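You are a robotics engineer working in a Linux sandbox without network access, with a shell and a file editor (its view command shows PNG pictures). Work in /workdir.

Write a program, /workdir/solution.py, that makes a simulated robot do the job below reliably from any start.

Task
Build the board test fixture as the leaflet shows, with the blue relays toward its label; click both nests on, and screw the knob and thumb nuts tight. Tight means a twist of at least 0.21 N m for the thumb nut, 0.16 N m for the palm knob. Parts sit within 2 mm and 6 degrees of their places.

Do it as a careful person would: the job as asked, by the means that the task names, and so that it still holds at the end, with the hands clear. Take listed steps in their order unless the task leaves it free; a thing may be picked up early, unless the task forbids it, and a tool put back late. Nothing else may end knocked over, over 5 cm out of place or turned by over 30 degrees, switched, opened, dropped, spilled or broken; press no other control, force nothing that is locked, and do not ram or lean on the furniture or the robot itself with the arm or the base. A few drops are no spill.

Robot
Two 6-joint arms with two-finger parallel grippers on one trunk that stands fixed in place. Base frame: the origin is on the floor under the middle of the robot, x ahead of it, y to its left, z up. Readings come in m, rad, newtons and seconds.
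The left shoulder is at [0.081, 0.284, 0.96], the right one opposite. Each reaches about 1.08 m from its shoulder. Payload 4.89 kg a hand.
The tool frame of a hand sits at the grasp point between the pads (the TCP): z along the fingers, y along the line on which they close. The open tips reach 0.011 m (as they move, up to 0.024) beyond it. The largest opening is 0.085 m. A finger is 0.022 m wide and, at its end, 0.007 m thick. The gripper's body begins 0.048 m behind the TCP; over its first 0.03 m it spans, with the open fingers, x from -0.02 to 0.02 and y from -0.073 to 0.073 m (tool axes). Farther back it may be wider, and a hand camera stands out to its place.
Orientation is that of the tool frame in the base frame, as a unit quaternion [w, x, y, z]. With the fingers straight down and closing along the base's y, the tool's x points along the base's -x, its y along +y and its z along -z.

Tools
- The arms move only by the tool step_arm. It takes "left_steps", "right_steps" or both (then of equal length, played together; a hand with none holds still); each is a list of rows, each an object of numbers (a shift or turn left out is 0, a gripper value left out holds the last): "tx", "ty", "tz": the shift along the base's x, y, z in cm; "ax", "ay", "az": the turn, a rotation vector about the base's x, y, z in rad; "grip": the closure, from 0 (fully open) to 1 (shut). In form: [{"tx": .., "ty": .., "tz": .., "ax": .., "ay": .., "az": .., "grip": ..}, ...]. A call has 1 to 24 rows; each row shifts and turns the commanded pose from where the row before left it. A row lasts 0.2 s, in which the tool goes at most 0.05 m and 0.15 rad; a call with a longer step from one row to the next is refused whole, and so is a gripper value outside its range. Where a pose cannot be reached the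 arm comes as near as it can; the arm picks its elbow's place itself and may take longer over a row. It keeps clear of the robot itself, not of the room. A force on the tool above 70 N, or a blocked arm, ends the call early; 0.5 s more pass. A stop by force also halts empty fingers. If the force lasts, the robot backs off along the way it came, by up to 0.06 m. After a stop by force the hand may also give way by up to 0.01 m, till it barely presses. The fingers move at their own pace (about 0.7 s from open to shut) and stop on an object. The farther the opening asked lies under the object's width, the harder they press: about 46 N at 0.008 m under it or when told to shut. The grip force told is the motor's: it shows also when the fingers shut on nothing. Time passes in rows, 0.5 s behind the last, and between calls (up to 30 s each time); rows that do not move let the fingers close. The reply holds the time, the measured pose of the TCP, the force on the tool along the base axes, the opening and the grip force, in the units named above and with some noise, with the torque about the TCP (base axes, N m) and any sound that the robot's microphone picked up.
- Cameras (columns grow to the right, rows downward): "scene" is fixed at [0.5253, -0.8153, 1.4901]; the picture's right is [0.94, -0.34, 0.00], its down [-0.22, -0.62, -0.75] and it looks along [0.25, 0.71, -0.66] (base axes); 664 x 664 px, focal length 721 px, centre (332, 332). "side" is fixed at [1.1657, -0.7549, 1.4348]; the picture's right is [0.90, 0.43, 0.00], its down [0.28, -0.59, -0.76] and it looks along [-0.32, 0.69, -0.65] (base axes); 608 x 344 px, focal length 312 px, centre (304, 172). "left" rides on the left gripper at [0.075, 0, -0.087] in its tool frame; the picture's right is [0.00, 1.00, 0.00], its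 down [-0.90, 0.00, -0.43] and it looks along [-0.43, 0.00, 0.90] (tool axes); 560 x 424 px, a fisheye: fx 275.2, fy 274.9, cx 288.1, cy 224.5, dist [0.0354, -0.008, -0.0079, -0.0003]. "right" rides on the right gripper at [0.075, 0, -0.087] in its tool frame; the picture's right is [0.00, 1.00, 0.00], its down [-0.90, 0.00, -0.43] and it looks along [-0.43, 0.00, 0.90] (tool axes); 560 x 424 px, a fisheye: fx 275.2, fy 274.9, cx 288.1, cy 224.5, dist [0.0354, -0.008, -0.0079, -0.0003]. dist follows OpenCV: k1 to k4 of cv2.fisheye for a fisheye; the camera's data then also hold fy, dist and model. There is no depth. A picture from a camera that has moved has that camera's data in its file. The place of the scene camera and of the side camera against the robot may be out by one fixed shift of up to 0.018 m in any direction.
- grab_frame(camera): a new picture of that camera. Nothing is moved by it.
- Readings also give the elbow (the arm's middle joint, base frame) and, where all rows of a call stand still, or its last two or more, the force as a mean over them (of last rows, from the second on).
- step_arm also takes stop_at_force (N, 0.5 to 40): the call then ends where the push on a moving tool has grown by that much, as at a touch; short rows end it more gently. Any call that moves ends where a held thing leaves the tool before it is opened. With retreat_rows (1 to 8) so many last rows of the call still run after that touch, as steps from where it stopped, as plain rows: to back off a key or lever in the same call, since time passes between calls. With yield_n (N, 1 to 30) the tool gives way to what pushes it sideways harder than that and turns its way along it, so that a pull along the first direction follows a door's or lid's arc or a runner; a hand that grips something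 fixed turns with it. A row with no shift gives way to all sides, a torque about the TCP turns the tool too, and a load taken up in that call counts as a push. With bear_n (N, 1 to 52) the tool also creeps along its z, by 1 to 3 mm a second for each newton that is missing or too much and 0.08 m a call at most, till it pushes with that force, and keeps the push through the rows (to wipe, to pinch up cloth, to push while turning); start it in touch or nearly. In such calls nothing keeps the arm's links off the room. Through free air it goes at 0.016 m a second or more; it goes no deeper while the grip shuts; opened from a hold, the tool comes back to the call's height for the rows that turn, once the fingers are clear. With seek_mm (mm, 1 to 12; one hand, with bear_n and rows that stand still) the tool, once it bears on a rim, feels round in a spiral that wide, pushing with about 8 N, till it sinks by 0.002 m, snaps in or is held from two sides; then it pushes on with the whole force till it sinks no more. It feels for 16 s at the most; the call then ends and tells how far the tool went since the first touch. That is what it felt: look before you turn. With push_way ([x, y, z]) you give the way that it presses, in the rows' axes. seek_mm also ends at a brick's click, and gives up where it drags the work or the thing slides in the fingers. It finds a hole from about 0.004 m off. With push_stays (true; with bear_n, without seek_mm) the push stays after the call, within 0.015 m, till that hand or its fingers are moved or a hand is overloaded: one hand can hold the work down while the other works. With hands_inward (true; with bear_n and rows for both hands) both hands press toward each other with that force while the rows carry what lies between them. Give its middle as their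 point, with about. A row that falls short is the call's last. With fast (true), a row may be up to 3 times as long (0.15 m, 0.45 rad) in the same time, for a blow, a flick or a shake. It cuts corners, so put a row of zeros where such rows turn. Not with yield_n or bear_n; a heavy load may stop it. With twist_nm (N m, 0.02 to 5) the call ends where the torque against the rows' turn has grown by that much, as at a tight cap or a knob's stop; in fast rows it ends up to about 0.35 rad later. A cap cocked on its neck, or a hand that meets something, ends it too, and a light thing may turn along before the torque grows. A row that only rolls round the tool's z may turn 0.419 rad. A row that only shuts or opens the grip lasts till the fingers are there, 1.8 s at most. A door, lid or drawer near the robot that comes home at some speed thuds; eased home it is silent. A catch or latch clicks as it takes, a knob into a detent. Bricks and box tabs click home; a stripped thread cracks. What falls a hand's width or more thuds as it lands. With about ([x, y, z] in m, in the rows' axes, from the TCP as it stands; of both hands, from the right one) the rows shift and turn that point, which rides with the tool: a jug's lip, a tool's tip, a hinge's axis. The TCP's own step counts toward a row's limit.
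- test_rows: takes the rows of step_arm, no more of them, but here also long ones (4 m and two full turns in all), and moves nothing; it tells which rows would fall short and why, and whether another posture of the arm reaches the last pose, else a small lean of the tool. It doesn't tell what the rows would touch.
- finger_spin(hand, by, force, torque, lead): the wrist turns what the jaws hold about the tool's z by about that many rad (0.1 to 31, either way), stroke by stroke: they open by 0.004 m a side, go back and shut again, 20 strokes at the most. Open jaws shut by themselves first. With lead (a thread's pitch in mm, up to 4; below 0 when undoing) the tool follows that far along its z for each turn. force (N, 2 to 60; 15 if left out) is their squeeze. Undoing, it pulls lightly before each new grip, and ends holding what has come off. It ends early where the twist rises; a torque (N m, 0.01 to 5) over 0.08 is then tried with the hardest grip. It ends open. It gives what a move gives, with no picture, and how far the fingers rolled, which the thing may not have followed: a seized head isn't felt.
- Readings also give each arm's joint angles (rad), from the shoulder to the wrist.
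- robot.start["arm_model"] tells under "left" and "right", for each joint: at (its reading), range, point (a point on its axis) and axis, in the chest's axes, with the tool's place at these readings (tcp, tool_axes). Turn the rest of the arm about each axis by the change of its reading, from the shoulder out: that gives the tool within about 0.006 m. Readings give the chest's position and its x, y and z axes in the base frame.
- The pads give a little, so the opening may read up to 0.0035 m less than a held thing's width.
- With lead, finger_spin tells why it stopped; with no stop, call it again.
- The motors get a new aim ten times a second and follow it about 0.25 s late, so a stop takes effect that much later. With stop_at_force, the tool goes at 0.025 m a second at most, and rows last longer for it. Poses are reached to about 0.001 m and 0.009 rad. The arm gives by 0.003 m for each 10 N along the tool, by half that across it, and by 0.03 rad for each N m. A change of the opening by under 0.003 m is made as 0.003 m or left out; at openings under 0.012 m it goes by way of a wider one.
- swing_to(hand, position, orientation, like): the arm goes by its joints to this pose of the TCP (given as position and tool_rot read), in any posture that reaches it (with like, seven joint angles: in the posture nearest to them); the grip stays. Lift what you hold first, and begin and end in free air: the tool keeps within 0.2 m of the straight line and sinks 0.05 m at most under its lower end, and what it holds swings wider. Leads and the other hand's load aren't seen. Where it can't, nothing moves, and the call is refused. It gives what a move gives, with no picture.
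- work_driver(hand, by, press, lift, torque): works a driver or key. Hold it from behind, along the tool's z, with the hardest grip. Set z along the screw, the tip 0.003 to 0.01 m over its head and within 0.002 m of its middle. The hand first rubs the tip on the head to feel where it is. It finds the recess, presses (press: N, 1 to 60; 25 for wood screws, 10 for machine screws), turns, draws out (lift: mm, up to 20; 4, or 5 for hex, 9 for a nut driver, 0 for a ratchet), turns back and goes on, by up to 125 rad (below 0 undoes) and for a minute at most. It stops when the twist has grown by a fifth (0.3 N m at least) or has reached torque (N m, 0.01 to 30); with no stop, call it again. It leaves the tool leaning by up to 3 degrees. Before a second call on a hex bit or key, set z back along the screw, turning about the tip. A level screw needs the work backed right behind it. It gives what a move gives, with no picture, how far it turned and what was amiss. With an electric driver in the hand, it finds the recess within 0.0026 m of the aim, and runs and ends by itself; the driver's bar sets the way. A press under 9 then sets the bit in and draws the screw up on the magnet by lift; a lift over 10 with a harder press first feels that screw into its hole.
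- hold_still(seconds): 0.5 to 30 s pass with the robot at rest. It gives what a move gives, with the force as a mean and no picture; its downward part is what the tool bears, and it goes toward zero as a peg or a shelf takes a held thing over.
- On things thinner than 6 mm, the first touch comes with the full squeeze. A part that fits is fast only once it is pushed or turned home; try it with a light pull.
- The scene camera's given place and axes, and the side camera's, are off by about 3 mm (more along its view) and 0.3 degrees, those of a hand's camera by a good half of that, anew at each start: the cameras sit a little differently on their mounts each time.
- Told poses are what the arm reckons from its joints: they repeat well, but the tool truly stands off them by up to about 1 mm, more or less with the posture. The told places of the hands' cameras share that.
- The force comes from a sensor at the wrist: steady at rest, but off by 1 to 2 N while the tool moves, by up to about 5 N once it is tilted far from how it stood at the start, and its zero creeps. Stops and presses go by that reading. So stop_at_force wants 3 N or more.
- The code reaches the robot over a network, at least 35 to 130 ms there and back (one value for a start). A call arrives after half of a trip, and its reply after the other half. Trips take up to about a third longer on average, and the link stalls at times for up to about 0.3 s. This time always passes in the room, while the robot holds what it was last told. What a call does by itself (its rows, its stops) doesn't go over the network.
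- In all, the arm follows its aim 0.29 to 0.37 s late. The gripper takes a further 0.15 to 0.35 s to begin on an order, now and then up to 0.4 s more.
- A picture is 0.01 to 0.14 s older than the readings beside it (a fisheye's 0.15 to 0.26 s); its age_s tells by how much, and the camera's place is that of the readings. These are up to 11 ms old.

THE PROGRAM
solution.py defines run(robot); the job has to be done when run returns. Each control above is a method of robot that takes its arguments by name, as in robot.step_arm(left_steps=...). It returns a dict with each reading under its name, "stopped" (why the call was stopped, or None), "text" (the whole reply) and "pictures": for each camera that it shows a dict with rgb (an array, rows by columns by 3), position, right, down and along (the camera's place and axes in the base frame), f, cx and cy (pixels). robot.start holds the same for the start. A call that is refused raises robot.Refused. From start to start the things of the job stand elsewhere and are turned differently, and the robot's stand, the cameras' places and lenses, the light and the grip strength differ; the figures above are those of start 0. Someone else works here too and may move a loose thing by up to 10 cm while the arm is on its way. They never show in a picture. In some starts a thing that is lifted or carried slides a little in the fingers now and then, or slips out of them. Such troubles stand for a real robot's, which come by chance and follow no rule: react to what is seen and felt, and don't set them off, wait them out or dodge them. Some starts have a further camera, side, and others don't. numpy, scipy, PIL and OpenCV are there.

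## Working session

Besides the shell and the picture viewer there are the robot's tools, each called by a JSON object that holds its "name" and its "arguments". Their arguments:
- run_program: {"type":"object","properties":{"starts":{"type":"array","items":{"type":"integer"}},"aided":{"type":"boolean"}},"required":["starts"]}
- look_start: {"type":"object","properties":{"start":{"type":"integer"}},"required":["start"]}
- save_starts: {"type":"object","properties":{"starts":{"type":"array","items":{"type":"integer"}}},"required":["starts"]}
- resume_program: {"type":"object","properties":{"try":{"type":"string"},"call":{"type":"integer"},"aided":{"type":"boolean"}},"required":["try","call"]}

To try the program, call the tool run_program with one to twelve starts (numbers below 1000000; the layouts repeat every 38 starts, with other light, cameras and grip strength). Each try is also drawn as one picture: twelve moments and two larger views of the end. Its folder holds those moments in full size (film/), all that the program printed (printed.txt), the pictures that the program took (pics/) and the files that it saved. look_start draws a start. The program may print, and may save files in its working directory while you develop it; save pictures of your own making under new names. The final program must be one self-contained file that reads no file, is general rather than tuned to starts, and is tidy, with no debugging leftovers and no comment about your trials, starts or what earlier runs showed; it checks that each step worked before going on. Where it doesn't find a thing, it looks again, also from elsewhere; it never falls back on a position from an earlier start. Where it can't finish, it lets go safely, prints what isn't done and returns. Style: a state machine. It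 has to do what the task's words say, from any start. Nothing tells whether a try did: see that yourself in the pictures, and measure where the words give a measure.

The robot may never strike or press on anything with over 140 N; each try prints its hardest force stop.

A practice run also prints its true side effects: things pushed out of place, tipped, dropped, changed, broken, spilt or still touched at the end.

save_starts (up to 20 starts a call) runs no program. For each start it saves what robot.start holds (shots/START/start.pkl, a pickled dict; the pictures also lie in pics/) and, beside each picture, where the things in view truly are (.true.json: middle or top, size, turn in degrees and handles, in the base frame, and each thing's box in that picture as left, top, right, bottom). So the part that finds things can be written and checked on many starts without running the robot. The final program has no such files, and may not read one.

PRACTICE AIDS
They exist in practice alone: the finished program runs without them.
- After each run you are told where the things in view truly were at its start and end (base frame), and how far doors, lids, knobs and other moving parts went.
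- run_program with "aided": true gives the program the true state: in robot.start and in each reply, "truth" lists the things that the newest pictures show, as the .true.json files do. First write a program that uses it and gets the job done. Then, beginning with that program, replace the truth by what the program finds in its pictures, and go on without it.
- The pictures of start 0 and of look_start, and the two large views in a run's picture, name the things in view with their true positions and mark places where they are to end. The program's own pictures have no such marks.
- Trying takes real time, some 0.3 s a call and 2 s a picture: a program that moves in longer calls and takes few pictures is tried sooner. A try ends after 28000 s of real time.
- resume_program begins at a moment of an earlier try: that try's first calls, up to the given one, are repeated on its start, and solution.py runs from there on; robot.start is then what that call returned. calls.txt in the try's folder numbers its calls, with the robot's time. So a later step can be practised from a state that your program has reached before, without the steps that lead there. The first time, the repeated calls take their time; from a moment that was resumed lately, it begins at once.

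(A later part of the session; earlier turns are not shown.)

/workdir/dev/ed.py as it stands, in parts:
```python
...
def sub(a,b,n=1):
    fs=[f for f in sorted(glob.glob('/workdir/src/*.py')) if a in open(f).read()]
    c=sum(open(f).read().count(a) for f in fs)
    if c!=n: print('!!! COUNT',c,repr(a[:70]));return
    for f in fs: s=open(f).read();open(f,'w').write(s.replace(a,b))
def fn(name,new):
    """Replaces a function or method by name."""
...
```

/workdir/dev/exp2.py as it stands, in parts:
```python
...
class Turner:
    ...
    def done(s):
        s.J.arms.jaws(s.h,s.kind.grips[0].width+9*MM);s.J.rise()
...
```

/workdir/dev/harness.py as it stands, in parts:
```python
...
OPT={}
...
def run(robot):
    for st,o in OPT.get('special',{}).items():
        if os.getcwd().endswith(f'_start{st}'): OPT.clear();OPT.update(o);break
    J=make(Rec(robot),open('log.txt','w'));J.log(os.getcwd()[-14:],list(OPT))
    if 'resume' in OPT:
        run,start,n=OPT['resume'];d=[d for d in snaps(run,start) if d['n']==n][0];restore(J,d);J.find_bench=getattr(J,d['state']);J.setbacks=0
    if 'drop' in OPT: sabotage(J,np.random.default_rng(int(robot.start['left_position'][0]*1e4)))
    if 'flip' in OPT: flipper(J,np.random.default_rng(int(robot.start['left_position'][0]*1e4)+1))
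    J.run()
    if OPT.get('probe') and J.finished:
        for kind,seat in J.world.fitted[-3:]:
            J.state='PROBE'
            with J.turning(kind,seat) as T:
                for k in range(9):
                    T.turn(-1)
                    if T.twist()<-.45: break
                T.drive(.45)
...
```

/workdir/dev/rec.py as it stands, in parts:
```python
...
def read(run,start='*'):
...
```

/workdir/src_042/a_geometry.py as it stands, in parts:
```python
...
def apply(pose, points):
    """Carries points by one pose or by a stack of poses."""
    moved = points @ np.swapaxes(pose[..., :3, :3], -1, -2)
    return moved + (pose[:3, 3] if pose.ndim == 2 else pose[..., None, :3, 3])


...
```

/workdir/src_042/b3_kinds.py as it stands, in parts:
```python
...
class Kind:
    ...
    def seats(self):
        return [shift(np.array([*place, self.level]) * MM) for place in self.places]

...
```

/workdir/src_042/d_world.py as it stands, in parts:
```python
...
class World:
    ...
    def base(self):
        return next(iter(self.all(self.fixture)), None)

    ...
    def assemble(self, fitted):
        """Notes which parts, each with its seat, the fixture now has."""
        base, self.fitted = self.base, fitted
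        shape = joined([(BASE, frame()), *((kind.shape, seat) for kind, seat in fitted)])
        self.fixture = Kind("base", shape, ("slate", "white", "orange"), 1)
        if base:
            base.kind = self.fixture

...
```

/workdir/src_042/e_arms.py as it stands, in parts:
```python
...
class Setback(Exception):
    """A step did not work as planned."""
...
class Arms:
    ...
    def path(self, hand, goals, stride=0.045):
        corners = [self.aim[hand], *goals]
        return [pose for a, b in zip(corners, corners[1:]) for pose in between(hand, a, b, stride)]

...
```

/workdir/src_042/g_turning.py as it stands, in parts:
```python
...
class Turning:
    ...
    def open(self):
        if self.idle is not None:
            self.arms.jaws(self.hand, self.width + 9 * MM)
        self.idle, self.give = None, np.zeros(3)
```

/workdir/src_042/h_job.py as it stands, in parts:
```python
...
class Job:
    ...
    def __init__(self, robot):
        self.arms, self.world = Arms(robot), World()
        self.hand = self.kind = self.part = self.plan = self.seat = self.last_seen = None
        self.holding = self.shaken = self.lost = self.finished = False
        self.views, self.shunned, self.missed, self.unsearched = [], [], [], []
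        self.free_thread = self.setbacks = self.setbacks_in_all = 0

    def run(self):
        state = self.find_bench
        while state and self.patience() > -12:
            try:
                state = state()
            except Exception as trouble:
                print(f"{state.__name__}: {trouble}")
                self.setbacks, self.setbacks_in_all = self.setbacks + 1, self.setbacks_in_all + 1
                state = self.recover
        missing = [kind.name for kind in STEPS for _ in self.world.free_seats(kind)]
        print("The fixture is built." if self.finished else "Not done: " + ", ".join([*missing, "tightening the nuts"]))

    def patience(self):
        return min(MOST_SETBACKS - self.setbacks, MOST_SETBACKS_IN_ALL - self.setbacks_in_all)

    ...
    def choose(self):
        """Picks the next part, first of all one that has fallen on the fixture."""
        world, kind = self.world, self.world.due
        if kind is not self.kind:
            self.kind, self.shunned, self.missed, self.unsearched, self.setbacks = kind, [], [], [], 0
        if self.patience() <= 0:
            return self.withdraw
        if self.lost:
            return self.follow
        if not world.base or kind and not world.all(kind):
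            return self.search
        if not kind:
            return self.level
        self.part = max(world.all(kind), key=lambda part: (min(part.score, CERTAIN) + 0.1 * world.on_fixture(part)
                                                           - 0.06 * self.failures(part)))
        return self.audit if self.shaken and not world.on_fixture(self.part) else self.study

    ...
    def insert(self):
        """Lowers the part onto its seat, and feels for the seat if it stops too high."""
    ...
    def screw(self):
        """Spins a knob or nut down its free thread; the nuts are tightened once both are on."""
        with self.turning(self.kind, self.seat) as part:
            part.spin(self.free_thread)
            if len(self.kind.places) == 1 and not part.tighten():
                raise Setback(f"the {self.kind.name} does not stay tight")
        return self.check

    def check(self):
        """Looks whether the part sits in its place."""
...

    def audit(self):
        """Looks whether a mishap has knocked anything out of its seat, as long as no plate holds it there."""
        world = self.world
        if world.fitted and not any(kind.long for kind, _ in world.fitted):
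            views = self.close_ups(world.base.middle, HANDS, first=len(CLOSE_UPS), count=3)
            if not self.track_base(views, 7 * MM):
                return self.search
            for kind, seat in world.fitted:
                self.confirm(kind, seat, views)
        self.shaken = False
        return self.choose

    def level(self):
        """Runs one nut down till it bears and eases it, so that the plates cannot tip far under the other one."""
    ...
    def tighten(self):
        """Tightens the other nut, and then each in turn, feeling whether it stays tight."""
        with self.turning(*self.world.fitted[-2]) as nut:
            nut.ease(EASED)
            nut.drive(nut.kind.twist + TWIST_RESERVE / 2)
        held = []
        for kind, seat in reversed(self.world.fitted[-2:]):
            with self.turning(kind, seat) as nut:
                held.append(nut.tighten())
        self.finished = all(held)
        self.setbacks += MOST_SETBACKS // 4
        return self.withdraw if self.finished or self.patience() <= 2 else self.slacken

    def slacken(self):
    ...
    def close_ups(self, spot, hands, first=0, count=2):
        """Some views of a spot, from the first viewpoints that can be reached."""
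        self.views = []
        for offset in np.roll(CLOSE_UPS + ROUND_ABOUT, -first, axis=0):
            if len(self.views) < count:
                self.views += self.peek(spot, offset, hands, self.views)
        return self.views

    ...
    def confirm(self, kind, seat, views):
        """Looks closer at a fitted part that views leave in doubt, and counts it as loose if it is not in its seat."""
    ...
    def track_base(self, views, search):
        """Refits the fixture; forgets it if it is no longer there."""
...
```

```bash
cd /workdir && python3 dev/build.py; cat src/d_world.py
```

```text
# ---------------------------------------------------------------- finding things

PLAUSIBLE, CERTAIN = 0.5, 0.65
STANDING = leeway((20, 20, 8), (0.1, 0.1, 30))
# Ways in which a held part may have moved: how unlikely it is, the slide in mm, the tilt in degrees, the search in mm.
SLIDES = ((0, (0.7, 0.3, 0.6), 1.2, 2.5), (0.1, (1, 0.3, 5), 2, 6), (0.18, (6, 0.3, 6), 12, 8))


def ranked(options):
    """Tuples in the order of their first item, the greatest first."""
    return sorted(options, key=lambda option: -option[0])


def best(options):
    return next(iter(ranked(options)), (0, None))


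def paint_at(views, name, points):
    """How much points in space look like a paint, on average over the views that show them."""
    total, weights = np.zeros(points.shape[:-1]), 0.05
    for view in views:
        weight = view.shows(points) * (0.4 / np.linalg.norm(points - view.eye, axis=-1)) ** 2
        total += weight * sample(view.paint(name), view.project(points)) / 255
        weights = weights + weight
    return total / weights


def best_views(views, point, count=3):
    """The sharpest views of a point, from different sides."""
    chosen = []
    for view in sorted(views, key=lambda view: -view.scale(point)):
        if view.shows(point) and all(unit(view.eye - point) @ unit(other.eye - point) < 0.995 for other in chosen):
            chosen.append(view)
    return chosen[:count]


def silhouette_scores(kind, attitudes, middles, view, others):
    """How well each attitude, with its middle at each of some points, covers the kind's paints in a view."""
    shape, typical = kind.shape, middles[len(middles) // 2]
    zoom = 13 / (shape.radius * view.scale(typical))
    pixels = np.clip(view.project(middles), -30, view.size + 30)
    corner = pixels.min(0) - 16 / zoom
    cells = np.rint((pixels - corner) * zoom).astype(int) - 16
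    known = view.drawn(others, lambda paint: 1 + (paint in kind.paints))
    trust = view.open * np.where(known, 0.3, 1)
    layers = [trust * (view.paint(name) * (known < 2) / 255 - 0.35) for name in kind.paints]
    image = cv2.GaussianBlur(np.dstack(layers).astype(np.float32), (0, 0), 0.4 / zoom)
    image = cv2.warpAffine(image, zoom * np.c_[np.eye(2), -corner], tuple(cells.max(0) + 33))
    scores = []
    for attitude in attitudes:
        pose = shift(typical) @ attitude @ shift(-shape.middle)
        stencil = view.drawn([(shape, pose)], lambda paint: [float(paint == name) for name in kind.paints],
                             view.project(typical) - 16 / zoom, zoom, np.zeros((33, 33, len(layers)), np.float32))
        scores.append(cv2.matchTemplate(image, stencil, cv2.TM_CCORR)[cells[:, 1], cells[:, 0]])
    return np.array(scores) / 13 ** 2


def likelihood_of_lying(shape, pose, others):
    """Less than one for a body that is not borne up round its middle, or is sunk into others; thin ones fit holes."""
    points = apply(pose, np.vstack([cloud(shape).mean(0), cloud(shape)]))
    distance = distance_to(others, points)
    borne, sunk = np.float32((points - points[0])[distance < 2.5 * MM, :2] / MM), np.mean(distance < -2 * MM)
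    at_rest = (len(borne) > 0 and sunk < 0.4 and points[:, 2].min() > BENCH - 4 * MM
               and cv2.pointPolygonTest(cv2.convexHull(borne), (0, 0), True) > -2.5)
    return (1 if at_rest else 0.75) * (1 - 0.3 * ramp(sunk, 0.05, 0.15) * (shape.radius > 0.03))


def share_in_sight(shape, pose, views, others):
    """The greatest share of a body that one of some views would show, and not in front of the leaflet."""
    points, shares = apply(pose, cloud(shape, 0.02)), [0]
    for view in views:
        depth, ground, _ = first_hits(others, view.eye, unit(points - view.eye))
        unhidden = view.shows(points) & (depth > np.linalg.norm(points - view.eye, axis=1) - 5 * MM)
        shares.append(np.mean(unhidden & (ground != "print")))
    return max(shares)


def credibility(shape, pose, views, others):
    """The match, lessened for a pose that is not at rest, and for a colourless part against a confusing ground."""
    score = match(shape, pose, views, others)
    if shape.solids[0].paint == "metal":
        score *= ramp(score, 0.3, 0.85) * ramp(share_in_sight(shape, pose, views, others), 0.35, 0.65)
    elif shape.solids[0].paint in ("white", "black"):
        middle = apply(pose, shape.middle)
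        grounds = [first_hits(others, view.eye, unit(middle - view.eye)[None])[1] for view in views]
        score *= 1 - 0.25 * np.isin(grounds, ("", "metal", "orange"), invert=True).mean()
    return score * (shape.radius > 0.1 or likelihood_of_lying(shape, pose, others)) + 0.05 * (pose[2, 2] > 0.9999)


def settle(kind, pose, views, others):
    """Fits a rough pose, by preference as standing flat, and tells how credible it is."""
    shape, search = kind.shape, 2 * MM + 0.12 * kind.shape.radius
    poses = [fit(shape, pose, views, FREE, search, others)] if kind.grips else []
    if abs(pose[2, 2]) > 0.999:
        poses.append(fit(shape, pose, views, STANDING if kind.grips else LEVEL, search, others))
        clearance = apply(poses[-1], shape.corners)[:, 2].min() - BENCH
        if kind.grips and clearance < 4 * MM:
            poses[-1] = fit(shape, shift(-clearance * Z) @ poses[-1], views, LEVEL, search / 2, others)
    return best((credibility(shape, pose, views, others), pose) for pose in poses)


def locate(kind, point, sight, views, others):
    """The best match and pose of a kind of thing that was sighted along a line through a point."""
    shape, attitudes = kind.shape, kind.attitudes()
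    rests = np.array([BENCH - apply(attitude, shape.corners - shape.middle)[:, 2].min() for attitude in attitudes])
    if kind.grips:
        heights = np.arange(max(rests.min(), point[2] - 0.02), point[2] + 0.026, min(shape.radius / 8, 4 * MM))
    else:
        rests = np.full(len(rests), BENCH + shape.middle[2])
        heights = rests[:1]
    aside = np.linspace(-0.7, 0.7, 15) * shape.radius
    offsets = grid(heights - point[2], aside, aside)
    middles = point + offsets @ [sight / sight[2], X, Y]
    scores = np.mean([silhouette_scores(kind, attitudes, middles, view, others) for view in views], 0)
    floating = middles[:, 2] - rests[:, None]
    scores -= 9 * (floating < -3 * MM) + 0.02 * (floating > 3 * MM)
    merit = scores.max(1)
    best_by_tip = {tuple(attitudes[k][2].round(2)): k for k in np.argsort(merit)}
    find = (0, None)
    for k in sorted({*best_by_tip.values(), *np.argsort(-merit)[:3]}, key=lambda k: -merit[k]):
        unexplained = find[0] < 0.7 and kind.paints[0] in VIVID
        if merit[k] > max(0.03, (0.4 if unexplained or k == 0 else 0.75) * merit.max()):
            pose = shift(middles[scores[k].argmax()]) @ attitudes[k] @ shift(-shape.middle)
            find = best([find, settle(kind, pose, views, others)])
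    return jolted(kind, *find, views, others) if kind.long else find


def jolted(kind, score, pose, views, others):
    """Improves a poor find of a plate by fitting it anew from poses round it, for as long as that helps."""
    if not 0.12 < score < 0.72:
        return score, pose
    jolts = [*(shift(X * slide * MM) for slide in (-36, -24, -12, 12, 24, 36)),
             *(turn(axis * tilt * DEG) for axis in (X, Y / 2, Y) for tilt in (-30, 30)), shift(-15 * MM * Z),
             shift(15 * MM * Z), turned_over(8 * MM)]
    find = best([(score, pose), *(settle(kind, pose @ jolt, views, others) for jolt in jolts)])
    return jolted(kind, *find, views, others) if find[0] > score + 0.02 else find


def outlines(kind, top, views):
    """Level poses in which both long sides of a plate and its holes lie on edges of the pictures, the best first."""
    xs, ys = np.arange(-720, 721, 3) * MM, np.arange(-420, 361, 3) * MM
    stencil, trials = grid(*(np.arange(-32, 33) * 3 * MM,) * 2).reshape(65, 65, 2), []
    for level in (0, 0.012, 0.02, 0.04, 0.07):
        spots = apply(top, grid(xs, ys, [level + 8 * MM])).reshape(len(xs), len(ys), 3)
        edge, paint = (paint_at(views, name, spots) for name in ("edge", kind.paints[0]))
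        for yaw in np.arange(0, 180, 4) * DEG:
            own = stencil @ turn(Z * yaw)[:2, :2]
            outside = (np.abs(own) - kind.shape.corners.max(0)[:2]).max(-1)
            holes = np.any([np.linalg.norm(own / MM - at, axis=-1) < 5 for at in POSTS + WINDOWS], 0)
            sides = [mean_under(edge, (np.abs(outside) < 2.5 * MM) & (own[..., 1] * side > 0)) for side in (1, -1)]
            scores = (np.minimum(*sides) + 0.3 * (sum(sides) + mean_under(edge, holes))
                      + mean_under(paint * (1 - edge), outside < -6 * MM))
            _, score, _, (column, row) = cv2.minMaxLoc(scores)
            trials.append((score, top @ shift((xs[row + 32], ys[column + 32], level)) @ turn(Z * yaw)))
    return [pose for _, pose in ranked(trials)]


def mean_under(image, mask):
    return cv2.matchTemplate(np.float32(image), np.float32(mask / mask.sum()), cv2.TM_CCORR)


def locate_by_outline(kind, top, views, others):
    """The best match and pose of a plate that only its edges tell from the bench."""
    poses = [pose for pose in outlines(kind, top, views) if share_in_sight(kind.shape, pose, views, others) > 0.5]
    find = 0, None
    for _ in range(4):
        if poses and find[0] < CERTAIN:
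            near = [np.linalg.norm((pose - poses[0])[:2, 3]) < 0.06 for pose in poses]
            clearest = best_views(views, poses[0][:3, 3])
            rough = best(settle(kind, poses[k], clearest, others) for k in np.flatnonzero(near)[:4])
            find = best([find, jolted(kind, *rough, clearest, others)])
            poses = [pose for pose, tried in zip(poses, near) if not tried]
    return find


def with_faces_told(shape, pose, earlier, views):
    """A pose, turned over if the press plate's stud, or the earlier pose of a nest on its edge, calls for it."""
    under, on_top = sorted((pose, pose @ turned_over(shape.middle[2] * 2 if shape is NEST else 8 * MM)),
                           key=lambda either: either[2, 2])
    if shape is PRESS_PLATE:
        return on_top if paint_at(views, "edge", apply(on_top, STUD.rings[0])).mean() > 0.25 else under
    if shape is NEST and on_top[2, 2] < 0.5:
        return max(under, on_top, key=lambda either: either[:3, 2] @ (earlier + pose / 2)[:3, 2])
    return pose


def seen_in_hand(kind, hold, view, others):
    """The pose of a held part in the tool's axes: as expected, unless it has plainly sunk or shifted."""
    shape, expected, options = kind.shape, view.tool @ hold, [(0.42, hold)]
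    axes = aligned(view.tool, Z, -Z)[:3, :3]
    for doubt, slide, tilt, search in SLIDES:
        prior = leeway(slide, (0.3, tilt, 0.5), axes)
        pose = fit(shape, expected, [view], prior, search * MM, others)
        shrunk = view.drawn([(shape, pose)]).sum() / (view.drawn([(shape, expected)]).sum() + 1)
        score = match(shape, pose, [view], others) * min(1, shrunk / 0.9)
        surprise = gap(expected, pose) @ prior @ gap(expected, pose)
        options.append((score - doubt - 0.02 * min(surprise, 10), inverse(view.tool) @ pose))
        if score > 0.58 and surprise < 3:
            break
    return best(options)[1]


def sweep(merit, centre, span):
    """The pose on the bench's level with the most merit, sought within a span of x, y and heading round a pose."""
    for counts in ((29, 27, 19), (11, 11, 11)):
        trials = span * grid(*(np.linspace(-1, 1, count) for count in counts))
        poses = centre @ np.array([shift((x, y, 0)) @ turn(Z * yaw) for x, y, yaw in trials])
        merits = np.concatenate([merit(batch) for batch in np.split(poses, counts[0])])
        centre, span = poses[merits.argmax()], np.divide(span, 8)
    return centre


def find_leaflet(views):
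    """The pose of the leaflet, the most striking thing on the bench."""
    across, up = grid(np.linspace(-0.19, 0.19, 9), (0.025, 0.08, 0.15)).T
    face = np.c_[across, up * np.cos(60 * DEG), up * np.sin(60 * DEG)]
    around = np.vstack([grid(np.linspace(-0.19, 0.19, 9), [-0.03], [0]), face[:3] - 0.06 * X, face[-3:] + 0.06 * X])

    def merit(poses):
        inside, outside = (paint_at(views, "print", apply(poses, points)).mean(1) for points in (face, around))
        return inside - 0.7 * outside

    rough = sweep(merit, shift((0.95, -0.15, BENCH)) @ turn(-Z * np.pi / 2), (0.65, 0.35, 62 * DEG))
    return fit(LEAFLET, rough, views, LEVEL, 25 * MM)


def find_top(views, leaflet):
    """The pose of the bench's top, by the change of tone at its ends and front; its y points to the back."""
    xs, ys = np.arange(-1000, 1000, 4) * MM, np.arange(-800, 400, 4) * MM
    spots = apply(leaflet, grid(xs, ys, [0])).reshape(len(xs), len(ys), 3)
    tones = np.float32(np.dstack([paint_at(views, name, spots) for name in ("light", *TINTS)]))
    ends, front = grid((-1, 1), np.linspace(-0.55, 0.2, 12), [0]), grid(np.linspace(-0.95, 0.95, 30), [-1], [0])
    outline = np.vstack([ends, front])
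    probes = np.vstack([outline * (*BENCH_HALVES, 0) + np.trunc(outline) * off * MM for off in (-40, -14, -4, 4, 14)])
    usual = aligned(leaflet, Z, Z) @ shift((0, -0.13, BENCH - leaflet[2, 3]))

    def merit(poses):
        cells = (apply(inverse(leaflet) @ poses, probes)[..., 1::-1] - (ys[0], xs[0])) / (4 * MM)
        deep, inner, just_in, just_out, outer = np.split(sample(tones, cells), 5, 1)
        within, across, sharp = (ramp(np.abs(step).sum(-1), 0.02, 0.2)
                                 for step in (deep - inner, inner - outer, just_in - just_out))
        unusual = np.abs((inverse(usual) @ poses)[:, 1, 3])
        return ((across + sharp - 2 * within) * (outer.sum(-1) > 0.05)).mean(1) - unusual

    return sweep(merit, usual, (0.16, 0.07, 15 * DEG))


def find_cartons(views, top):
    """Generous boxes round the cardboard cartons along the back of the bench."""
    xs, ys = np.arange(-660, 661, 6), np.arange(-20, 361, 6)
    seen = paint_at(views, "card", apply(top, grid(xs, ys, [45]) * MM).reshape(len(xs), len(ys), 3)) > 0.45
    solid = cv2.morphologyEx(seen.astype(np.uint8), cv2.MORPH_OPEN, np.ones((4, 4)))
    boxes = [box("card", 6 * rows + 24, 6 * columns + 24, 0, 70, (xs[row] + 3 * rows, ys[column] + 3 * columns))
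             for column, row, columns, rows, _ in cv2.connectedComponentsWithStats(solid)[2][1:]]
    return [(Shape([carton]), top) for carton in boxes]


@dataclass(eq=False)
class Thing:
    kind: Kind
    pose: np.ndarray
    score: float
    sharpness: float

    @property
    def middle(self):
        return apply(self.pose, self.kind.shape.middle)


class World:
    """What stands on the bench, as far as the pictures have shown it."""

    def __init__(self):
        self.leaflet, self.top, self.scenery, self.things = None, None, [], []
        self.berth, self.fringe, self.unsafe = 0.055, 0.01, []
        self.fixture, self.fitted = FIXTURE, []

    def find_furniture(self, views):
        self.leaflet = find_leaflet(views)
        self.top = find_top(views, self.leaflet)

    def all(self, kind):
        return sorted((thing for thing in self.things if thing.kind is kind), key=lambda thing: -thing.score)

    @property
    def base(self):
        return next(iter(self.all(self.fixture)), None)

    @property
    def due(self):
        """The kind of part that goes on next."""
        return next((kind for kind in STEPS if self.free_seats(kind)), None)

    def bodies(self, *without):
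        return [(thing.kind.shape, thing.pose) for thing in self.things if thing not in without] + self.scenery

    def sure_bodies(self, kind):
        """All bodies but the doubtful finds of a kind."""
        return self.bodies(*(thing for thing in self.all(kind) if thing.score <= CERTAIN))

    def free_seats(self, kind):
        return [seat for seat in kind.seats()
                if not any(done is kind and np.allclose(pose[:2, 3], seat[:2, 3]) for done, pose in self.fitted)]

    def turned_seats(self, kind):
        """The free seats, each in all the turns that the part's symmetry allows."""
        return [seat @ spin for seat in self.free_seats(kind) for spin in kind.spins()]

    def assemble(self, fitted):
        """Notes which parts, each with its seat, the fixture now has."""
        base, self.fitted = self.base, fitted
        shape = joined([(BASE, frame()), *((kind.shape, seat) for kind, seat in fitted)])
        self.fixture = Kind("base", shape, ("slate", "white", "orange"), 1)
        if base:
            base.kind = self.fixture

    def forget(self, thing):
        self.things = [other for other in self.things if other is not thing]

    def on_fixture(self, part):
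        points = apply(inverse(self.base.pose) @ part.pose, cloud(part.kind.shape))
        return (np.abs(points[:, :2]) < (0.098, 0.053)).all(1).any()

    def sits(self, kind, seat, views, least):
        """Whether views show a fitted part in its seat, rather than missing, raised or askew."""
        shape, base = kind.shape, self.base.pose
        others = [(BASE, base), *((done.shape, base @ place) for done, place in self.fitted if place is not seat),
                  *self.bodies(self.base)]
        snug, loose = leeway((0.5, 0.5, 0.7 + kind.rest), (1, 1, 4)), leeway((3, 3, 4), (6, 6, 8))
        score = match(shape, fit(shape, base @ seat, views, snug, 3 * MM, others), views, others)
        rivals = [fit(shape, raised(base @ seat, height * MM), views, loose, 4 * MM, others) for height in (0, 6, 12)]
        if len(views) > 1 and score < CERTAIN:
            rivals.append(locate(kind, apply(base @ seat, shape.middle), -Z, views, others)[1])
        return score > least and all(kind.seated(base @ seat, pose) or match(shape, pose, views, others) < score + 0.1
                                     for pose in rivals if pose is not None)

    def on_bench(self, point, margin=0.01):
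        return (np.abs(apply(inverse(self.top), point)[:2]) < BENCH_HALVES + margin).all()

    def seat_under(self, part):
        """The free seat that a part stands on or just over, turned as the part is; else None."""
        kind, pose = part.kind, inverse(self.base.pose) @ part.kind.ends(part.pose)[0]
        seats = [seat for seat in self.turned_seats(kind) if kind.seated(seat, pose)]
        return min(seats, key=lambda seat: abs(gap(seat, pose)[5]), default=None)

    def update(self, views, wanted, focus=None):
        """Checks known things against new views, then looks for wanted kinds, and for any part near a focus."""
        before = list(self.things)
        for thing in before:
            if thing.kind not in STANDS or thing.score <= CERTAIN:
                self.review(thing, views)
        wanted = [self.fixture, *STANDS, *wanted, *(thing.kind for thing in before if thing not in self.things)]
        for kind in (self.fixture, *map(KINDS.get, PLAINEST_FIRST)):
            metal = kind.paints[0] == "metal"
            if kind in wanted and self.lacks(kind):
                if metal:
                    self.accept(kind, *locate_by_outline(kind, self.top, views, self.sure_bodies(kind)), views)
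                else:
                    self.notice(kind, views, lambda point: self.lacks(kind))
                self.try_seats(kind, views)
            elif focus is not None and kind.grips and not metal and self.free_seats(kind):
                self.notice(kind, views, lambda point: np.linalg.norm((point - focus)[:2]) < 0.06)
        for thing in [thing for thing in self.things if thing not in before and thing.score < CERTAIN]:
            self.review(thing, views)

    def try_seats(self, kind, views):
        """Looks whether a missing part of the step in hand has fallen into a seat."""
        for seat in self.free_seats(kind) if self.base and kind is self.due else ():
            self.try_pose(kind, raised(self.base.pose @ seat, kind.rest * MM), views)

    def try_pose(self, kind, pose, views):
        """Looks whether a missing part lies about as a pose has it."""
        clearest = best_views(views, apply(pose, kind.shape.middle))
        if len(clearest) > 1 and self.lacks(kind):
            self.accept(kind, *settle(kind, pose, clearest, self.sure_bodies(kind)), clearest)

    def lacks(self, kind):
        return sum(thing.score > CERTAIN for thing in self.all(kind)) < len(self.free_seats(kind))

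    def review(self, thing, views):
        kind, views = thing.kind, best_views(views, thing.middle)
        if len(views) > 1 and views[0].scale(thing.middle) > min(0.9 * thing.sharpness, 1100):
            others = self.bodies(thing)
            lying = kind.grips and abs(thing.pose[2, 2]) < 0.999
            thing.pose = fit(kind.shape, thing.pose, views, FREE if lying else LEVEL, 4 * MM, others)
            thing.score = credibility(kind.shape, thing.pose, views, others)
            thing.sharpness = views[0].scale(thing.middle)
            if thing.score < PLAUSIBLE * (0.7 if kind is self.fixture else 1):
                self.forget(thing)
                self.unsafe.append(thing.middle)

    def sightings(self, kind, views):
        """Patches of the kind's paint and size, as points in space with their views, sharpest first."""
        found, shape, paint = [], kind.shape, kind.paints[0]
        alike = (paint, "print", "card")
        bodies = [body for body in self.sure_bodies(kind) if any(solid.paint in alike for solid in body[0].solids)]
        for view in views:
            claimed = view.drawn(bodies, lambda other: int(other in alike))
            mask = (view.paint(paint) > 110) & view.open & (cv2.dilate(claimed, np.ones((5, 5))) == 0)
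            thin = np.ones((int(0.2 * shape.radius * view.focal[0] / (view.eye[2] - BENCH + 0.1)) + 1,) * 2)
            _, labels, stats, middles = cv2.connectedComponentsWithStats(
                cv2.morphologyEx(np.uint8(mask), cv2.MORPH_OPEN, thin))
            points = view.at_height(middles, BENCH + min(shape.middle[2], 0.02))
            for label, point in enumerate(points[1:], 1):
                size = stats[label, 4] / (view.scale(point) * shape.radius) ** 2
                if 0.15 < size < 10 and view.scale(point) > 560 and self.on_bench(point, self.fringe):
                    if kind.grips and self.base:
                        patch = np.argwhere(labels == label)[::stats[label, 4] // 20 + 1, ::-1]
                        point = self.perch(kind, patch, point, view, views)
                    found.append((point, view))
        return sorted(found, key=lambda sighting: -sighting[1].scale(sighting[0]))

    def perch(self, kind, patch, point, view, views):
        """Where a patch of pixels lies: at a point on the bench, or nearer if other views put it on the fixture."""
        heights = point[2] + np.arange(0, 0.11, 5 * MM)
        points = view.at_height(view.project(point), heights[:, None])
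        borne = distance_to([(self.fixture.shape, self.base.pose)], points) < min(kind.shape.radius, 0.021)
        others = [other for other in best_views(views, point, 4) if other is not view]
        if not borne[4:].any() or not others:
            return point
        agreement = paint_at(others, kind.paints[0], view.at_height(patch, heights[:, None, None])).mean(1)
        return points[np.argmax(np.where(borne, agreement, -1) - heights)]

    def notice(self, kind, views, worth_a_try):
        tried = [thing.middle for thing in self.all(kind) if thing.score > CERTAIN]
        for point, view in self.sightings(kind, views):
            sight, clearest = unit(point - view.eye), best_views(views, point)
            fresh = all(np.linalg.norm(np.cross(other - point, sight)) > 0.5 * kind.shape.radius for other in tried)
            if fresh and len(clearest) > 1 and worth_a_try(point):
                self.accept(kind, *locate(kind, point, sight, clearest, self.sure_bodies(kind)), clearest)
                tried += [point, *(thing.middle for thing in self.all(kind) if thing.score > CERTAIN)]

    def accept(self, kind, score, pose, views):
        """Takes in a find, in place of poorer finds of its kind on the same spot."""
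        if score > (PLAUSIBLE if self.lacks(kind) else CERTAIN):
            new = Thing(kind, pose, score, max(view.scale(pose[:3, 3]) for view in views))
            rivals = [old for old in self.all(kind) if np.linalg.norm(old.middle - new.middle) < kind.shape.radius / 2]
            if all(old.score < score for old in rivals):
                self.things = [thing for thing in self.things if thing not in rivals] + [new]
        if not self.lacks(kind):
            self.things = [thing for thing in self.things if thing.kind is not kind or thing.score > CERTAIN]
```

```bash
cd /workdir && cat > solution.py <<'E'
import numpy as np
def run(robot):
    def show(tag, s):
        r = robot.grab_frame(camera="scene")
        T = [(t["name"][6], t["centre"], t.get("tilt")) for t in r.get("truth", []) if "press" in t["name"]]
        print(tag, s["right_position"][2], s["right_wrist_force"], s.get("heard") or "", T)
    show("start", robot.start)
    s = robot.step_arm(right_steps=[{"tz": 0.05}])
    show("up", s)
    for k in range(120):
        s = robot.step_arm(right_steps=[{"az": -0.14}] * 20)
        if k == 0: show("half", s)
        s = robot.step_arm(right_steps=[{"az": 0.14}] * 20)
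        if k % 20 == 19: show(k, s)
E
```

```text
(no output)
```

{"name": "resume_program", "arguments": {"try": "042_start296", "call": 476, "aided": true}}

```text
start 296: the program ran to its end; ended at 2039 s after 250 calls; force stops 0; side effects: jig knob is still touched; picture: runs/048_start296/film.png
truly, at the start (base frame, m): fixture base middle [0.605, -0.032, 0.791], turned 178.0 degrees; relay board middle [0.652, -0.439, 0.748], turned 43.0 degrees; brass pillar middle [0.542, 0.284, 0.76], turned -155.0 degrees; brass pillar middle [0.82, 0.34, 0.76], turned 8.0 degrees; brass pillar middle [0.635, 0.052, 0.76], turned 42.0 degrees; brass pillar middle [0.678, 0.383, 0.76], turned -28.0 degrees; probe plate middle [0.794, -0.274, 0.764], turned -91.0 degrees; press plate middle [0.704, -0.273, 0.769], turned -91.0 degrees; probe block middle [0.577, 0.1, 0.749], turned -66.0 degrees; spring sleeve middle [0.533, 0.184, 0.755], turned 49.0 degrees; presser pin middle [0.755, 0.075, 0.756], turned 103.0 degrees; probe block middle [0.803, -0.02, 0.749], turned -74.0 degrees; spring sleeve middle [0.668, 0.329, 0.755], turned 141.0 degrees; presser pin middle [0.774, -0.061, 0.756], turned 90.0 degrees; board nest middle [0.94, 0.38, 0.745], turned -8.0 degrees; thumb nut middle [0.649, -0.145, 0.747], turned -105.0 degrees
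truly, at the end (base frame, m): fixture base middle [0.605, -0.032, 0.791], turned 178.0 degrees; relay board middle [0.605, -0.032, 0.768], turned 178.0 degrees; brass pillar middle [0.656, -0.053, 0.77], turned -120.0 degrees; brass pillar middle [0.554, -0.011, 0.77], turned 26.0 degrees; brass pillar middle [0.552, -0.049, 0.77], turned -60.0 degrees; probe plate middle [0.605, -0.032, 0.787], turned 178.0 degrees; press plate middle [0.605, -0.032, 0.83], turned 178.0 degrees; probe block middle [0.631, -0.034, 0.79], turned -3.0 degrees; spring sleeve middle [0.679, -0.035, 0.806], turned 27.0 degrees; presser pin middle [0.579, -0.031, 0.823], turned 142.0 degrees; probe block middle [0.579, -0.031, 0.79], turned -2.0 degrees; spring sleeve middle [0.531, -0.029, 0.806], turned 111.0 degrees; presser pin middle [0.64, -0.033, 0.816], turned 147.0 degrees; board nest middle [0.579, -0.031, 0.797], turned -2.0 degrees; thumb nut middle [0.649, -0.145, 0.747], turned -105.0 degrees; board nest middle [0.631, -0.033, 0.797], turned -3.0 degrees
start 0.871 [1.2, -0.2, 3.0]  [('p', [0.605, -0.032, 0.831], 0), ('r', [0.579, -0.031, 0.823], 0), ('r', [0.647, -0.026, 0.822], 3)]
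up 0.871 [1.5, -0.3, 1.0]  [('p', [0.605, -0.032, 0.831], 0), ('r', [0.579, -0.031, 0.823], 0), ('r', [0.644, -0.028, 0.82], 5)]
half 0.8714 [0.5, -0.2, 1.0]  [('p', [0.605, -0.032, 0.831], 1), ('r', [0.579, -0.031, 0.824], 1), ('r', [0.641, -0.03, 0.817], 6)]
19 0.871 [2.3, 0.9, 0.3]  [('p', [0.605, -0.032, 0.831], 0), ('r', [0.579, -0.031, 0.823], 0), ('r', [0.64, -0.046, 0.816], 5)]
39 0.8711 [0.2, -0.2, 0.2]  [('p', [0.605, -0.032, 0.831], 0), ('r', [0.579, -0.031, 0.823], 0), ('r', [0.641, -0.033, 0.816], 5)]
59 0.8711 [0.5, 0.8, 0.3]  [('p', [0.605, -0.032, 0.83], 0), ('r', [0.579, -0.031, 0.823], 0), ('r', [0.64, -0.033, 0.816], 5)]
79 0.8713 [0.1, 0.2, 0.2]  [('p', [0.605, -0.032, 0.83], 0), ('r', [0.579, -0.031, 0.823], 0), ('r', [0.641, -0.033, 0.816], 5)]
99 0.8713 [0.4, 0.8, -0.1]  [('p', [0.605, -0.032, 0.83], 0), ('r', [0.579, -0.031, 0.823], 0), ('r', [0.641, -0.033, 0.816], 5)]
119 0.8711 [1.4, 0.9, 0.9]  [('p', [0.605, -0.032, 0.83], 0), ('r', [0.579, -0.031, 0.823], 0), ('r', [0.64, -0.033, 0.816], 5)]
```

```bash
cd /workdir && cat dev/ed.py | head -30; python3 - <<'E'
import sys;sys.path.insert(0,'dev')
from ed import *
sub('''    def bodies(self, *without):''','''    @property
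    def exposed(self):
        """The fitted parts that merely stand in their seats, with no plate or nest put on since."""
        latest = itertools.takewhile(lambda done: not (done[0].long or done[0].clicks), reversed(self.fitted))
        return [(kind, seat) for kind, seat in latest if not kind.twist]

    def bodies(self, *without):''')
sub('''        base, self.fitted = self.base, fitted
''','''        base, self.fitted = self.base, sorted(fitted, key=lambda done: STEPS.index(done[0]))
''')
sub('''self.lost = self.finished = False''','''self.lost = self.tight = False''')
sub('''        print("The fixture is built." if self.finished else "Not done: " + ", ".join([*missing, "tightening the nuts"]))
''','''        missing += ["tightening the nuts"] * (not self.tight) or ["the last look"] * self.shaken
        print("Not done: " + ", ".join(missing) if missing else "The fixture is built.")
''')
sub('''        if not kind:
            return self.level
''','''        if not kind:
            return self.audit if self.shaken else self.withdraw if self.tight else self.level
''')
sub('''                raise Setback(f"the {self.kind.name} does not stay tight")
        return self.check
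''','''                raise Setback(f"the {self.kind.name} does not stay tight")
        self.shaken = True
        return self.check
''')
fn('Job.audit','''    def audit(self):
        """Looks whether anything has left its seat, after a mishap or after work that shakes the fixture."""
        world = self.world
        if world.exposed:
            middles = [apply(world.base.pose @ seat, kind.shape.middle) for kind, seat in world.exposed]
            views = self.close_ups(np.mean(middles, 0), HANDS, first=len(CLOSE_UPS), count=3)
            if not self.track_base(views, 7 * MM):
                return self.search
            for kind, seat in world.exposed:
                self.confirm(kind, seat, views)
        self.shaken = False
        return self.choose
''')
sub('''        self.finished = all(held)
        self.setbacks += MOST_SETBACKS // 4
        return self.withdraw if self.finished or self.patience() <= 2 else self.slacken
''','''        self.tight = self.shaken = all(held)
        if self.tight:
            return self.audit
        self.setbacks += MOST_SETBACKS // 4
        return self.slacken if self.patience() > 2 else self.withdraw
''')
E
sed -i 's/J.finished/J.tight/' dev/harness.py
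python3 - <<'E'
p='/workdir/dev/harness.py';s=open(p).read()
s=s.replace("    if 'drop' in OPT: sab","    if 'adopt' in OPT: J.world.assemble([(k,s) for k in STEPS for s in k.seats()][:OPT['adopt']]);J.shaken=True;J.arms.clicks=sum(k.clicks for k,_ in J.world.fitted)\n    if 'drop' in OPT: sab")
open(p,'w').write(s)
E
python3 dev/build.py; cp dev/stub.py solution.py; echo "OPT.update(adopt=16,stop='thumb nutX')" >> solution.py; python3 -c "
import sys;sys.path.insert(0,'dev')
from lib import *
print([k.name for k in STEPS for s in k.seats()][:16][-3:])"; cat src/f_space.py | head -90
```

```text
import glob
def sub(a,b,n=1):
    fs=[f for f in sorted(glob.glob('/workdir/src/*.py')) if a in open(f).read()]
    c=sum(open(f).read().count(a) for f in fs)
    if c!=n: print('!!! COUNT',c,repr(a[:70]));return
    for f in fs: s=open(f).read();open(f,'w').write(s.replace(a,b))
def fn(name,new):
    """Replaces a function or method by name."""
    import ast
    hits=[]
    for f in sorted(glob.glob('/workdir/src/*.py')):
        s=open(f).read();T=ast.parse(s)
        for top in T.body:
            for n in [top]+(top.body if isinstance(top,ast.ClassDef) else []):
                if isinstance(n,(ast.FunctionDef,ast.ClassDef)) and name in(n.name,f'{top.name}.{n.name}'): hits.append((f,s,n))
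    if len(hits)!=1: print('!!! HITS',len(hits),name);return
    f,s,n=hits[0];L=s.split('\n');a=min([n.lineno]+[d.lineno for d in n.decorator_list])-1
    L[a:n.end_lineno+(0 if new else 1 if n.col_offset else 2)]=new.strip('\n').split('\n') if new else []
    open(f,'w').write('\n'.join(L))
['presser pin', 'presser pin', 'palm knob']


# ---------------------------------------------------------------- keeping clear

MAP_CORNER, MAP_SIZE = np.array([0.0, -1.2]), np.array([1440, 2040])
PARKED = {"left": tool_pose((0.36, 0.29, 1.12)), "right": tool_pose((0.33, -0.6, 1.12), -0.9)}
TRUNK_FRONT, TRUNK_HALF_WIDTH = 0.105, 0.48
ROOM_WALLS = np.array([[1, 0, 0, BENCH_HALVES[0]], [0, -1, 0, BENCH_HALVES[1]]])


class Space:
    """A map of heights over the bench, in cells of a millimetre, and the walls round it."""

    def __init__(self, world, *without):
        self.height, self.grown = np.full(MAP_SIZE, BENCH, np.float32), {}
        self.walls, self.berth = [], world.berth
        bodies = world.bodies(*without)
        if world.top is not None:
            self.walls = ROOM_WALLS @ inverse(world.top)
            bodies += [(LEAFLET, world.leaflet @ shift((side * 6 * MM, -8 * MM, 0))) for side in (1, -1)]
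        for shape, pose in bodies:
            for solid in shape.solids:
                self._add(solid, pose)

    def _add(self, solid, pose):
        cells = self._cells(apply(pose, solid.corners))
        spots = grid(*(np.arange(low, high + 1) for low, high in zip(cells.min(0), cells.max(0))))
        above = np.c_[MAP_CORNER + spots * MM, np.full(len(spots), 2)]
        top = 2 - solid.entry(apply(inverse(pose), above), -pose[2, :3])
        self.height[tuple(spots.T)] = np.maximum(self.height[tuple(spots.T)], top)

    @staticmethod
    def _cells(points):
        return np.clip(np.rint((points[..., :2] - MAP_CORNER) / MM).astype(int), 0, MAP_SIZE - 1)

    def under(self, points, margin):
        """The greatest height within so many mm of each point."""
        coarse = max(1, margin // 5)
        if margin not in self.grown:
            pooled = cv2.dilate(self.height, np.ones((coarse, coarse)), anchor=(0, 0))[::coarse, ::coarse]
            disc = cv2.getStructuringElement(cv2.MORPH_ELLIPSE, (2 * (margin // coarse) + 1,) * 2)
            self.grown[margin] = cv2.dilate(pooled, disc)
        cells = self._cells(points) // coarse
        return self.grown[margin][cells[..., 0], cells[..., 1]]

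    def lift(self, points, margin):
        """How far some points must rise to lie over everything within the margin."""
        return (self.under(points, margin) - points[..., 2]).max(-1)

    def strain(self, hand, tools):
        """How awkward tool poses are for an arm; infinite where it cannot or must not take them."""
        arm = Posture(hand, tools)
        housings = np.stack([arm.wrist, arm.bend, (arm.bend + arm.forearm) / 2, arm.forearm], -2)
        bulk = np.concatenate([housings, apply(tools, np.array([[0, 0, -0.15], [0.04, 0, -0.135]]))], -2)
        from_trunk = np.maximum(bulk[..., 0] - TRUNK_FRONT, np.abs(bulk[..., 1]) - TRUNK_HALF_WIDTH)
        room = np.min([from_trunk, *(bulk @ wall[:3] + wall[3] for wall in self.walls)], (0, -1)) - self.berth
        links = np.concatenate([bulk, 0.75 * housings + 0.25 * ARM_AXIS[hand]], -2)
        idle = np.min([np.linalg.norm((links - place)[..., :2], axis=-1).min(-1) - radius for place, radius in
                       ((PARKED[OTHER[hand]][:3, 3], 0.18), (ARM_AXIS[OTHER[hand]], 0.33))], 0)
        lean = np.arccos(np.clip(-tools[..., 2, 2], -1, 1))
        allowed = ((arm.slack > 5 * MM) & (np.abs(arm.roll) < ROLL_LIMIT) & (room > 0.012) & (idle > 0)
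                   & (lean < 56 * DEG) & (self.lift(bulk, 60) < -0.06))
        cost = ((lean / 0.5) ** 2 + 0.5 * lean + 0.04 * arm.roll ** 2 + np.maximum(-tools[..., 2, 0], 0)
                + ramp(arm.slack, 0.03, 0) + ramp(room, 0.06, 0) + ramp(np.abs(arm.roll), 2.6, ROLL_LIMIT))
        return np.where(allowed, cost, np.inf)

    def viewpoint(self, hands, target, offset, earlier):
        """A hand and a tool pose that see a target at an offset in the tool's axes, and unlike earlier views."""
        options, outline = [], np.vstack([cloud(hand_shape(width), 0.02) for width in (0, OPEN)])
        for hand in hands:
            outward = np.arctan2(*(target - ARM_AXIS[hand])[1::-1])
            tools = np.array([tool_pose(target, outward + heading, turn(Z * (outward + way))[:3, 1] * -lean)
                              for lean, way, heading in grid((0, 12, 24, 36, 48), (0, 50, -50), (0, 40, -40)) * DEG])
            tools = tools @ shift(-np.asarray(offset))
            lift = np.maximum(self.lift(apply(tools, outline), 25) + 0.018, 0)
            tools[:, 2, 3] += lift
            to_eye = unit((tools @ MOUNT)[:, :3, 3] - target)
            sight = target + to_eye[:, None] * np.arange(0.035, 0.15, 0.005)[:, None]
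            cost = 0.4 * self.strain(hand, tools) + 12 * lift + (self.lift(sight, 5) > 0)
            for view in earlier:
                cost += 3 * ramp(np.linalg.norm(to_eye - unit(view.eye - target), axis=1), 0.3, 0.1)
            options += zip(cost + np.linalg.norm(target - ARM_AXIS[hand]), [hand] * len(tools), tools)
        cost, hand, tool = min(options, key=lambda option: option[0])
        return (hand, tool) if np.isfinite(cost) else None

    def route(self, hand, start, goal, outline):
        """Poses from over one pose to over another that keep an outline, in the tool's axes, well clear."""
        tools = np.array([start, *between(hand, start, goal, 0.04)])
        points = apply(tools, outline)
        lift = np.maximum(self.lift(points, 25) + 0.018, BENCH + 0.06 - points[..., 2].min(1))
```

{"name": "resume_program", "arguments": {"try": "042_start296", "call": 491, "aided": true}}

```text
start 296: the program ran to its end; ended at 931 s after 12 calls; force stops 0; side effects: none; picture: runs/049_start296/film.png
truly, at the start (base frame, m): fixture base middle [0.605, -0.032, 0.791], turned 178.0 degrees; relay board middle [0.652, -0.439, 0.748], turned 43.0 degrees; brass pillar middle [0.542, 0.284, 0.76], turned -155.0 degrees; brass pillar middle [0.82, 0.34, 0.76], turned 8.0 degrees; brass pillar middle [0.635, 0.052, 0.76], turned 42.0 degrees; brass pillar middle [0.678, 0.383, 0.76], turned -28.0 degrees; probe plate middle [0.794, -0.274, 0.764], turned -91.0 degrees; press plate middle [0.704, -0.273, 0.769], turned -91.0 degrees; probe block middle [0.577, 0.1, 0.749], turned -66.0 degrees; spring sleeve middle [0.533, 0.184, 0.755], turned 49.0 degrees; presser pin middle [0.755, 0.075, 0.756], turned 103.0 degrees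; probe block middle [0.803, -0.02, 0.749], turned -74.0 degrees; spring sleeve middle [0.668, 0.329, 0.755], turned 141.0 degrees; presser pin middle [0.774, -0.061, 0.756], turned 90.0 degrees; board nest middle [0.94, 0.38, 0.745], turned -8.0 degrees; thumb nut middle [0.649, -0.145, 0.747], turned -105.0 degrees
truly, at the end (base frame, m): fixture base middle [0.605, -0.032, 0.791], turned 178.0 degrees; relay board middle [0.605, -0.032, 0.768], turned 178.0 degrees; brass pillar middle [0.656, -0.053, 0.77], turned -120.0 degrees; brass pillar middle [0.552, -0.049, 0.77], turned -60.0 degrees; probe plate middle [0.605, -0.032, 0.787], turned 178.0 degrees; press plate middle [0.605, -0.032, 0.83], turned 177.0 degrees; probe block middle [0.631, -0.034, 0.79], turned -2.0 degrees; spring sleeve middle [0.679, -0.035, 0.806], turned 29.0 degrees; presser pin middle [0.579, -0.031, 0.823], turned 142.0 degrees; probe block middle [0.579, -0.031, 0.79], turned -2.0 degrees; spring sleeve middle [0.531, -0.029, 0.806], turned 112.0 degrees; presser pin middle [0.641, -0.036, 0.816], turned -160.0 degrees; board nest middle [0.579, -0.031, 0.797], turned -2.0 degrees; thumb nut middle [0.649, -0.145, 0.747], turned -105.0 degrees; board nest middle [0.631, -0.033, 0.797], turned -2.0 degrees; thumb nut middle [0.526, -0.32, 0.747], turned 47.0 degrees
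  return _methods._mean(a, axis=axis, dtype=dtype,
  ret = ret.dtype.type(ret / rcount)
/workdir/src/c_view.py:90: RuntimeWarning: invalid value encountered in cast
  for pixels in np.rint((self.project(patches) - corner) * zoom * 8).astype(np.int32):
/workdir/src/c_view.py:78: RuntimeWarning: invalid value encountered in cast
  cells = np.clip(np.rint(pixels).astype(int), 0, self.size - 1)
/workdir/src/c_view.py:102: RuntimeWarning: invalid value encountered in cast
  self.paints[name] = (self._likeness(name) * 255).astype(np.uint8)
Not done: thumb nut, thumb nut, tightening the nuts
```

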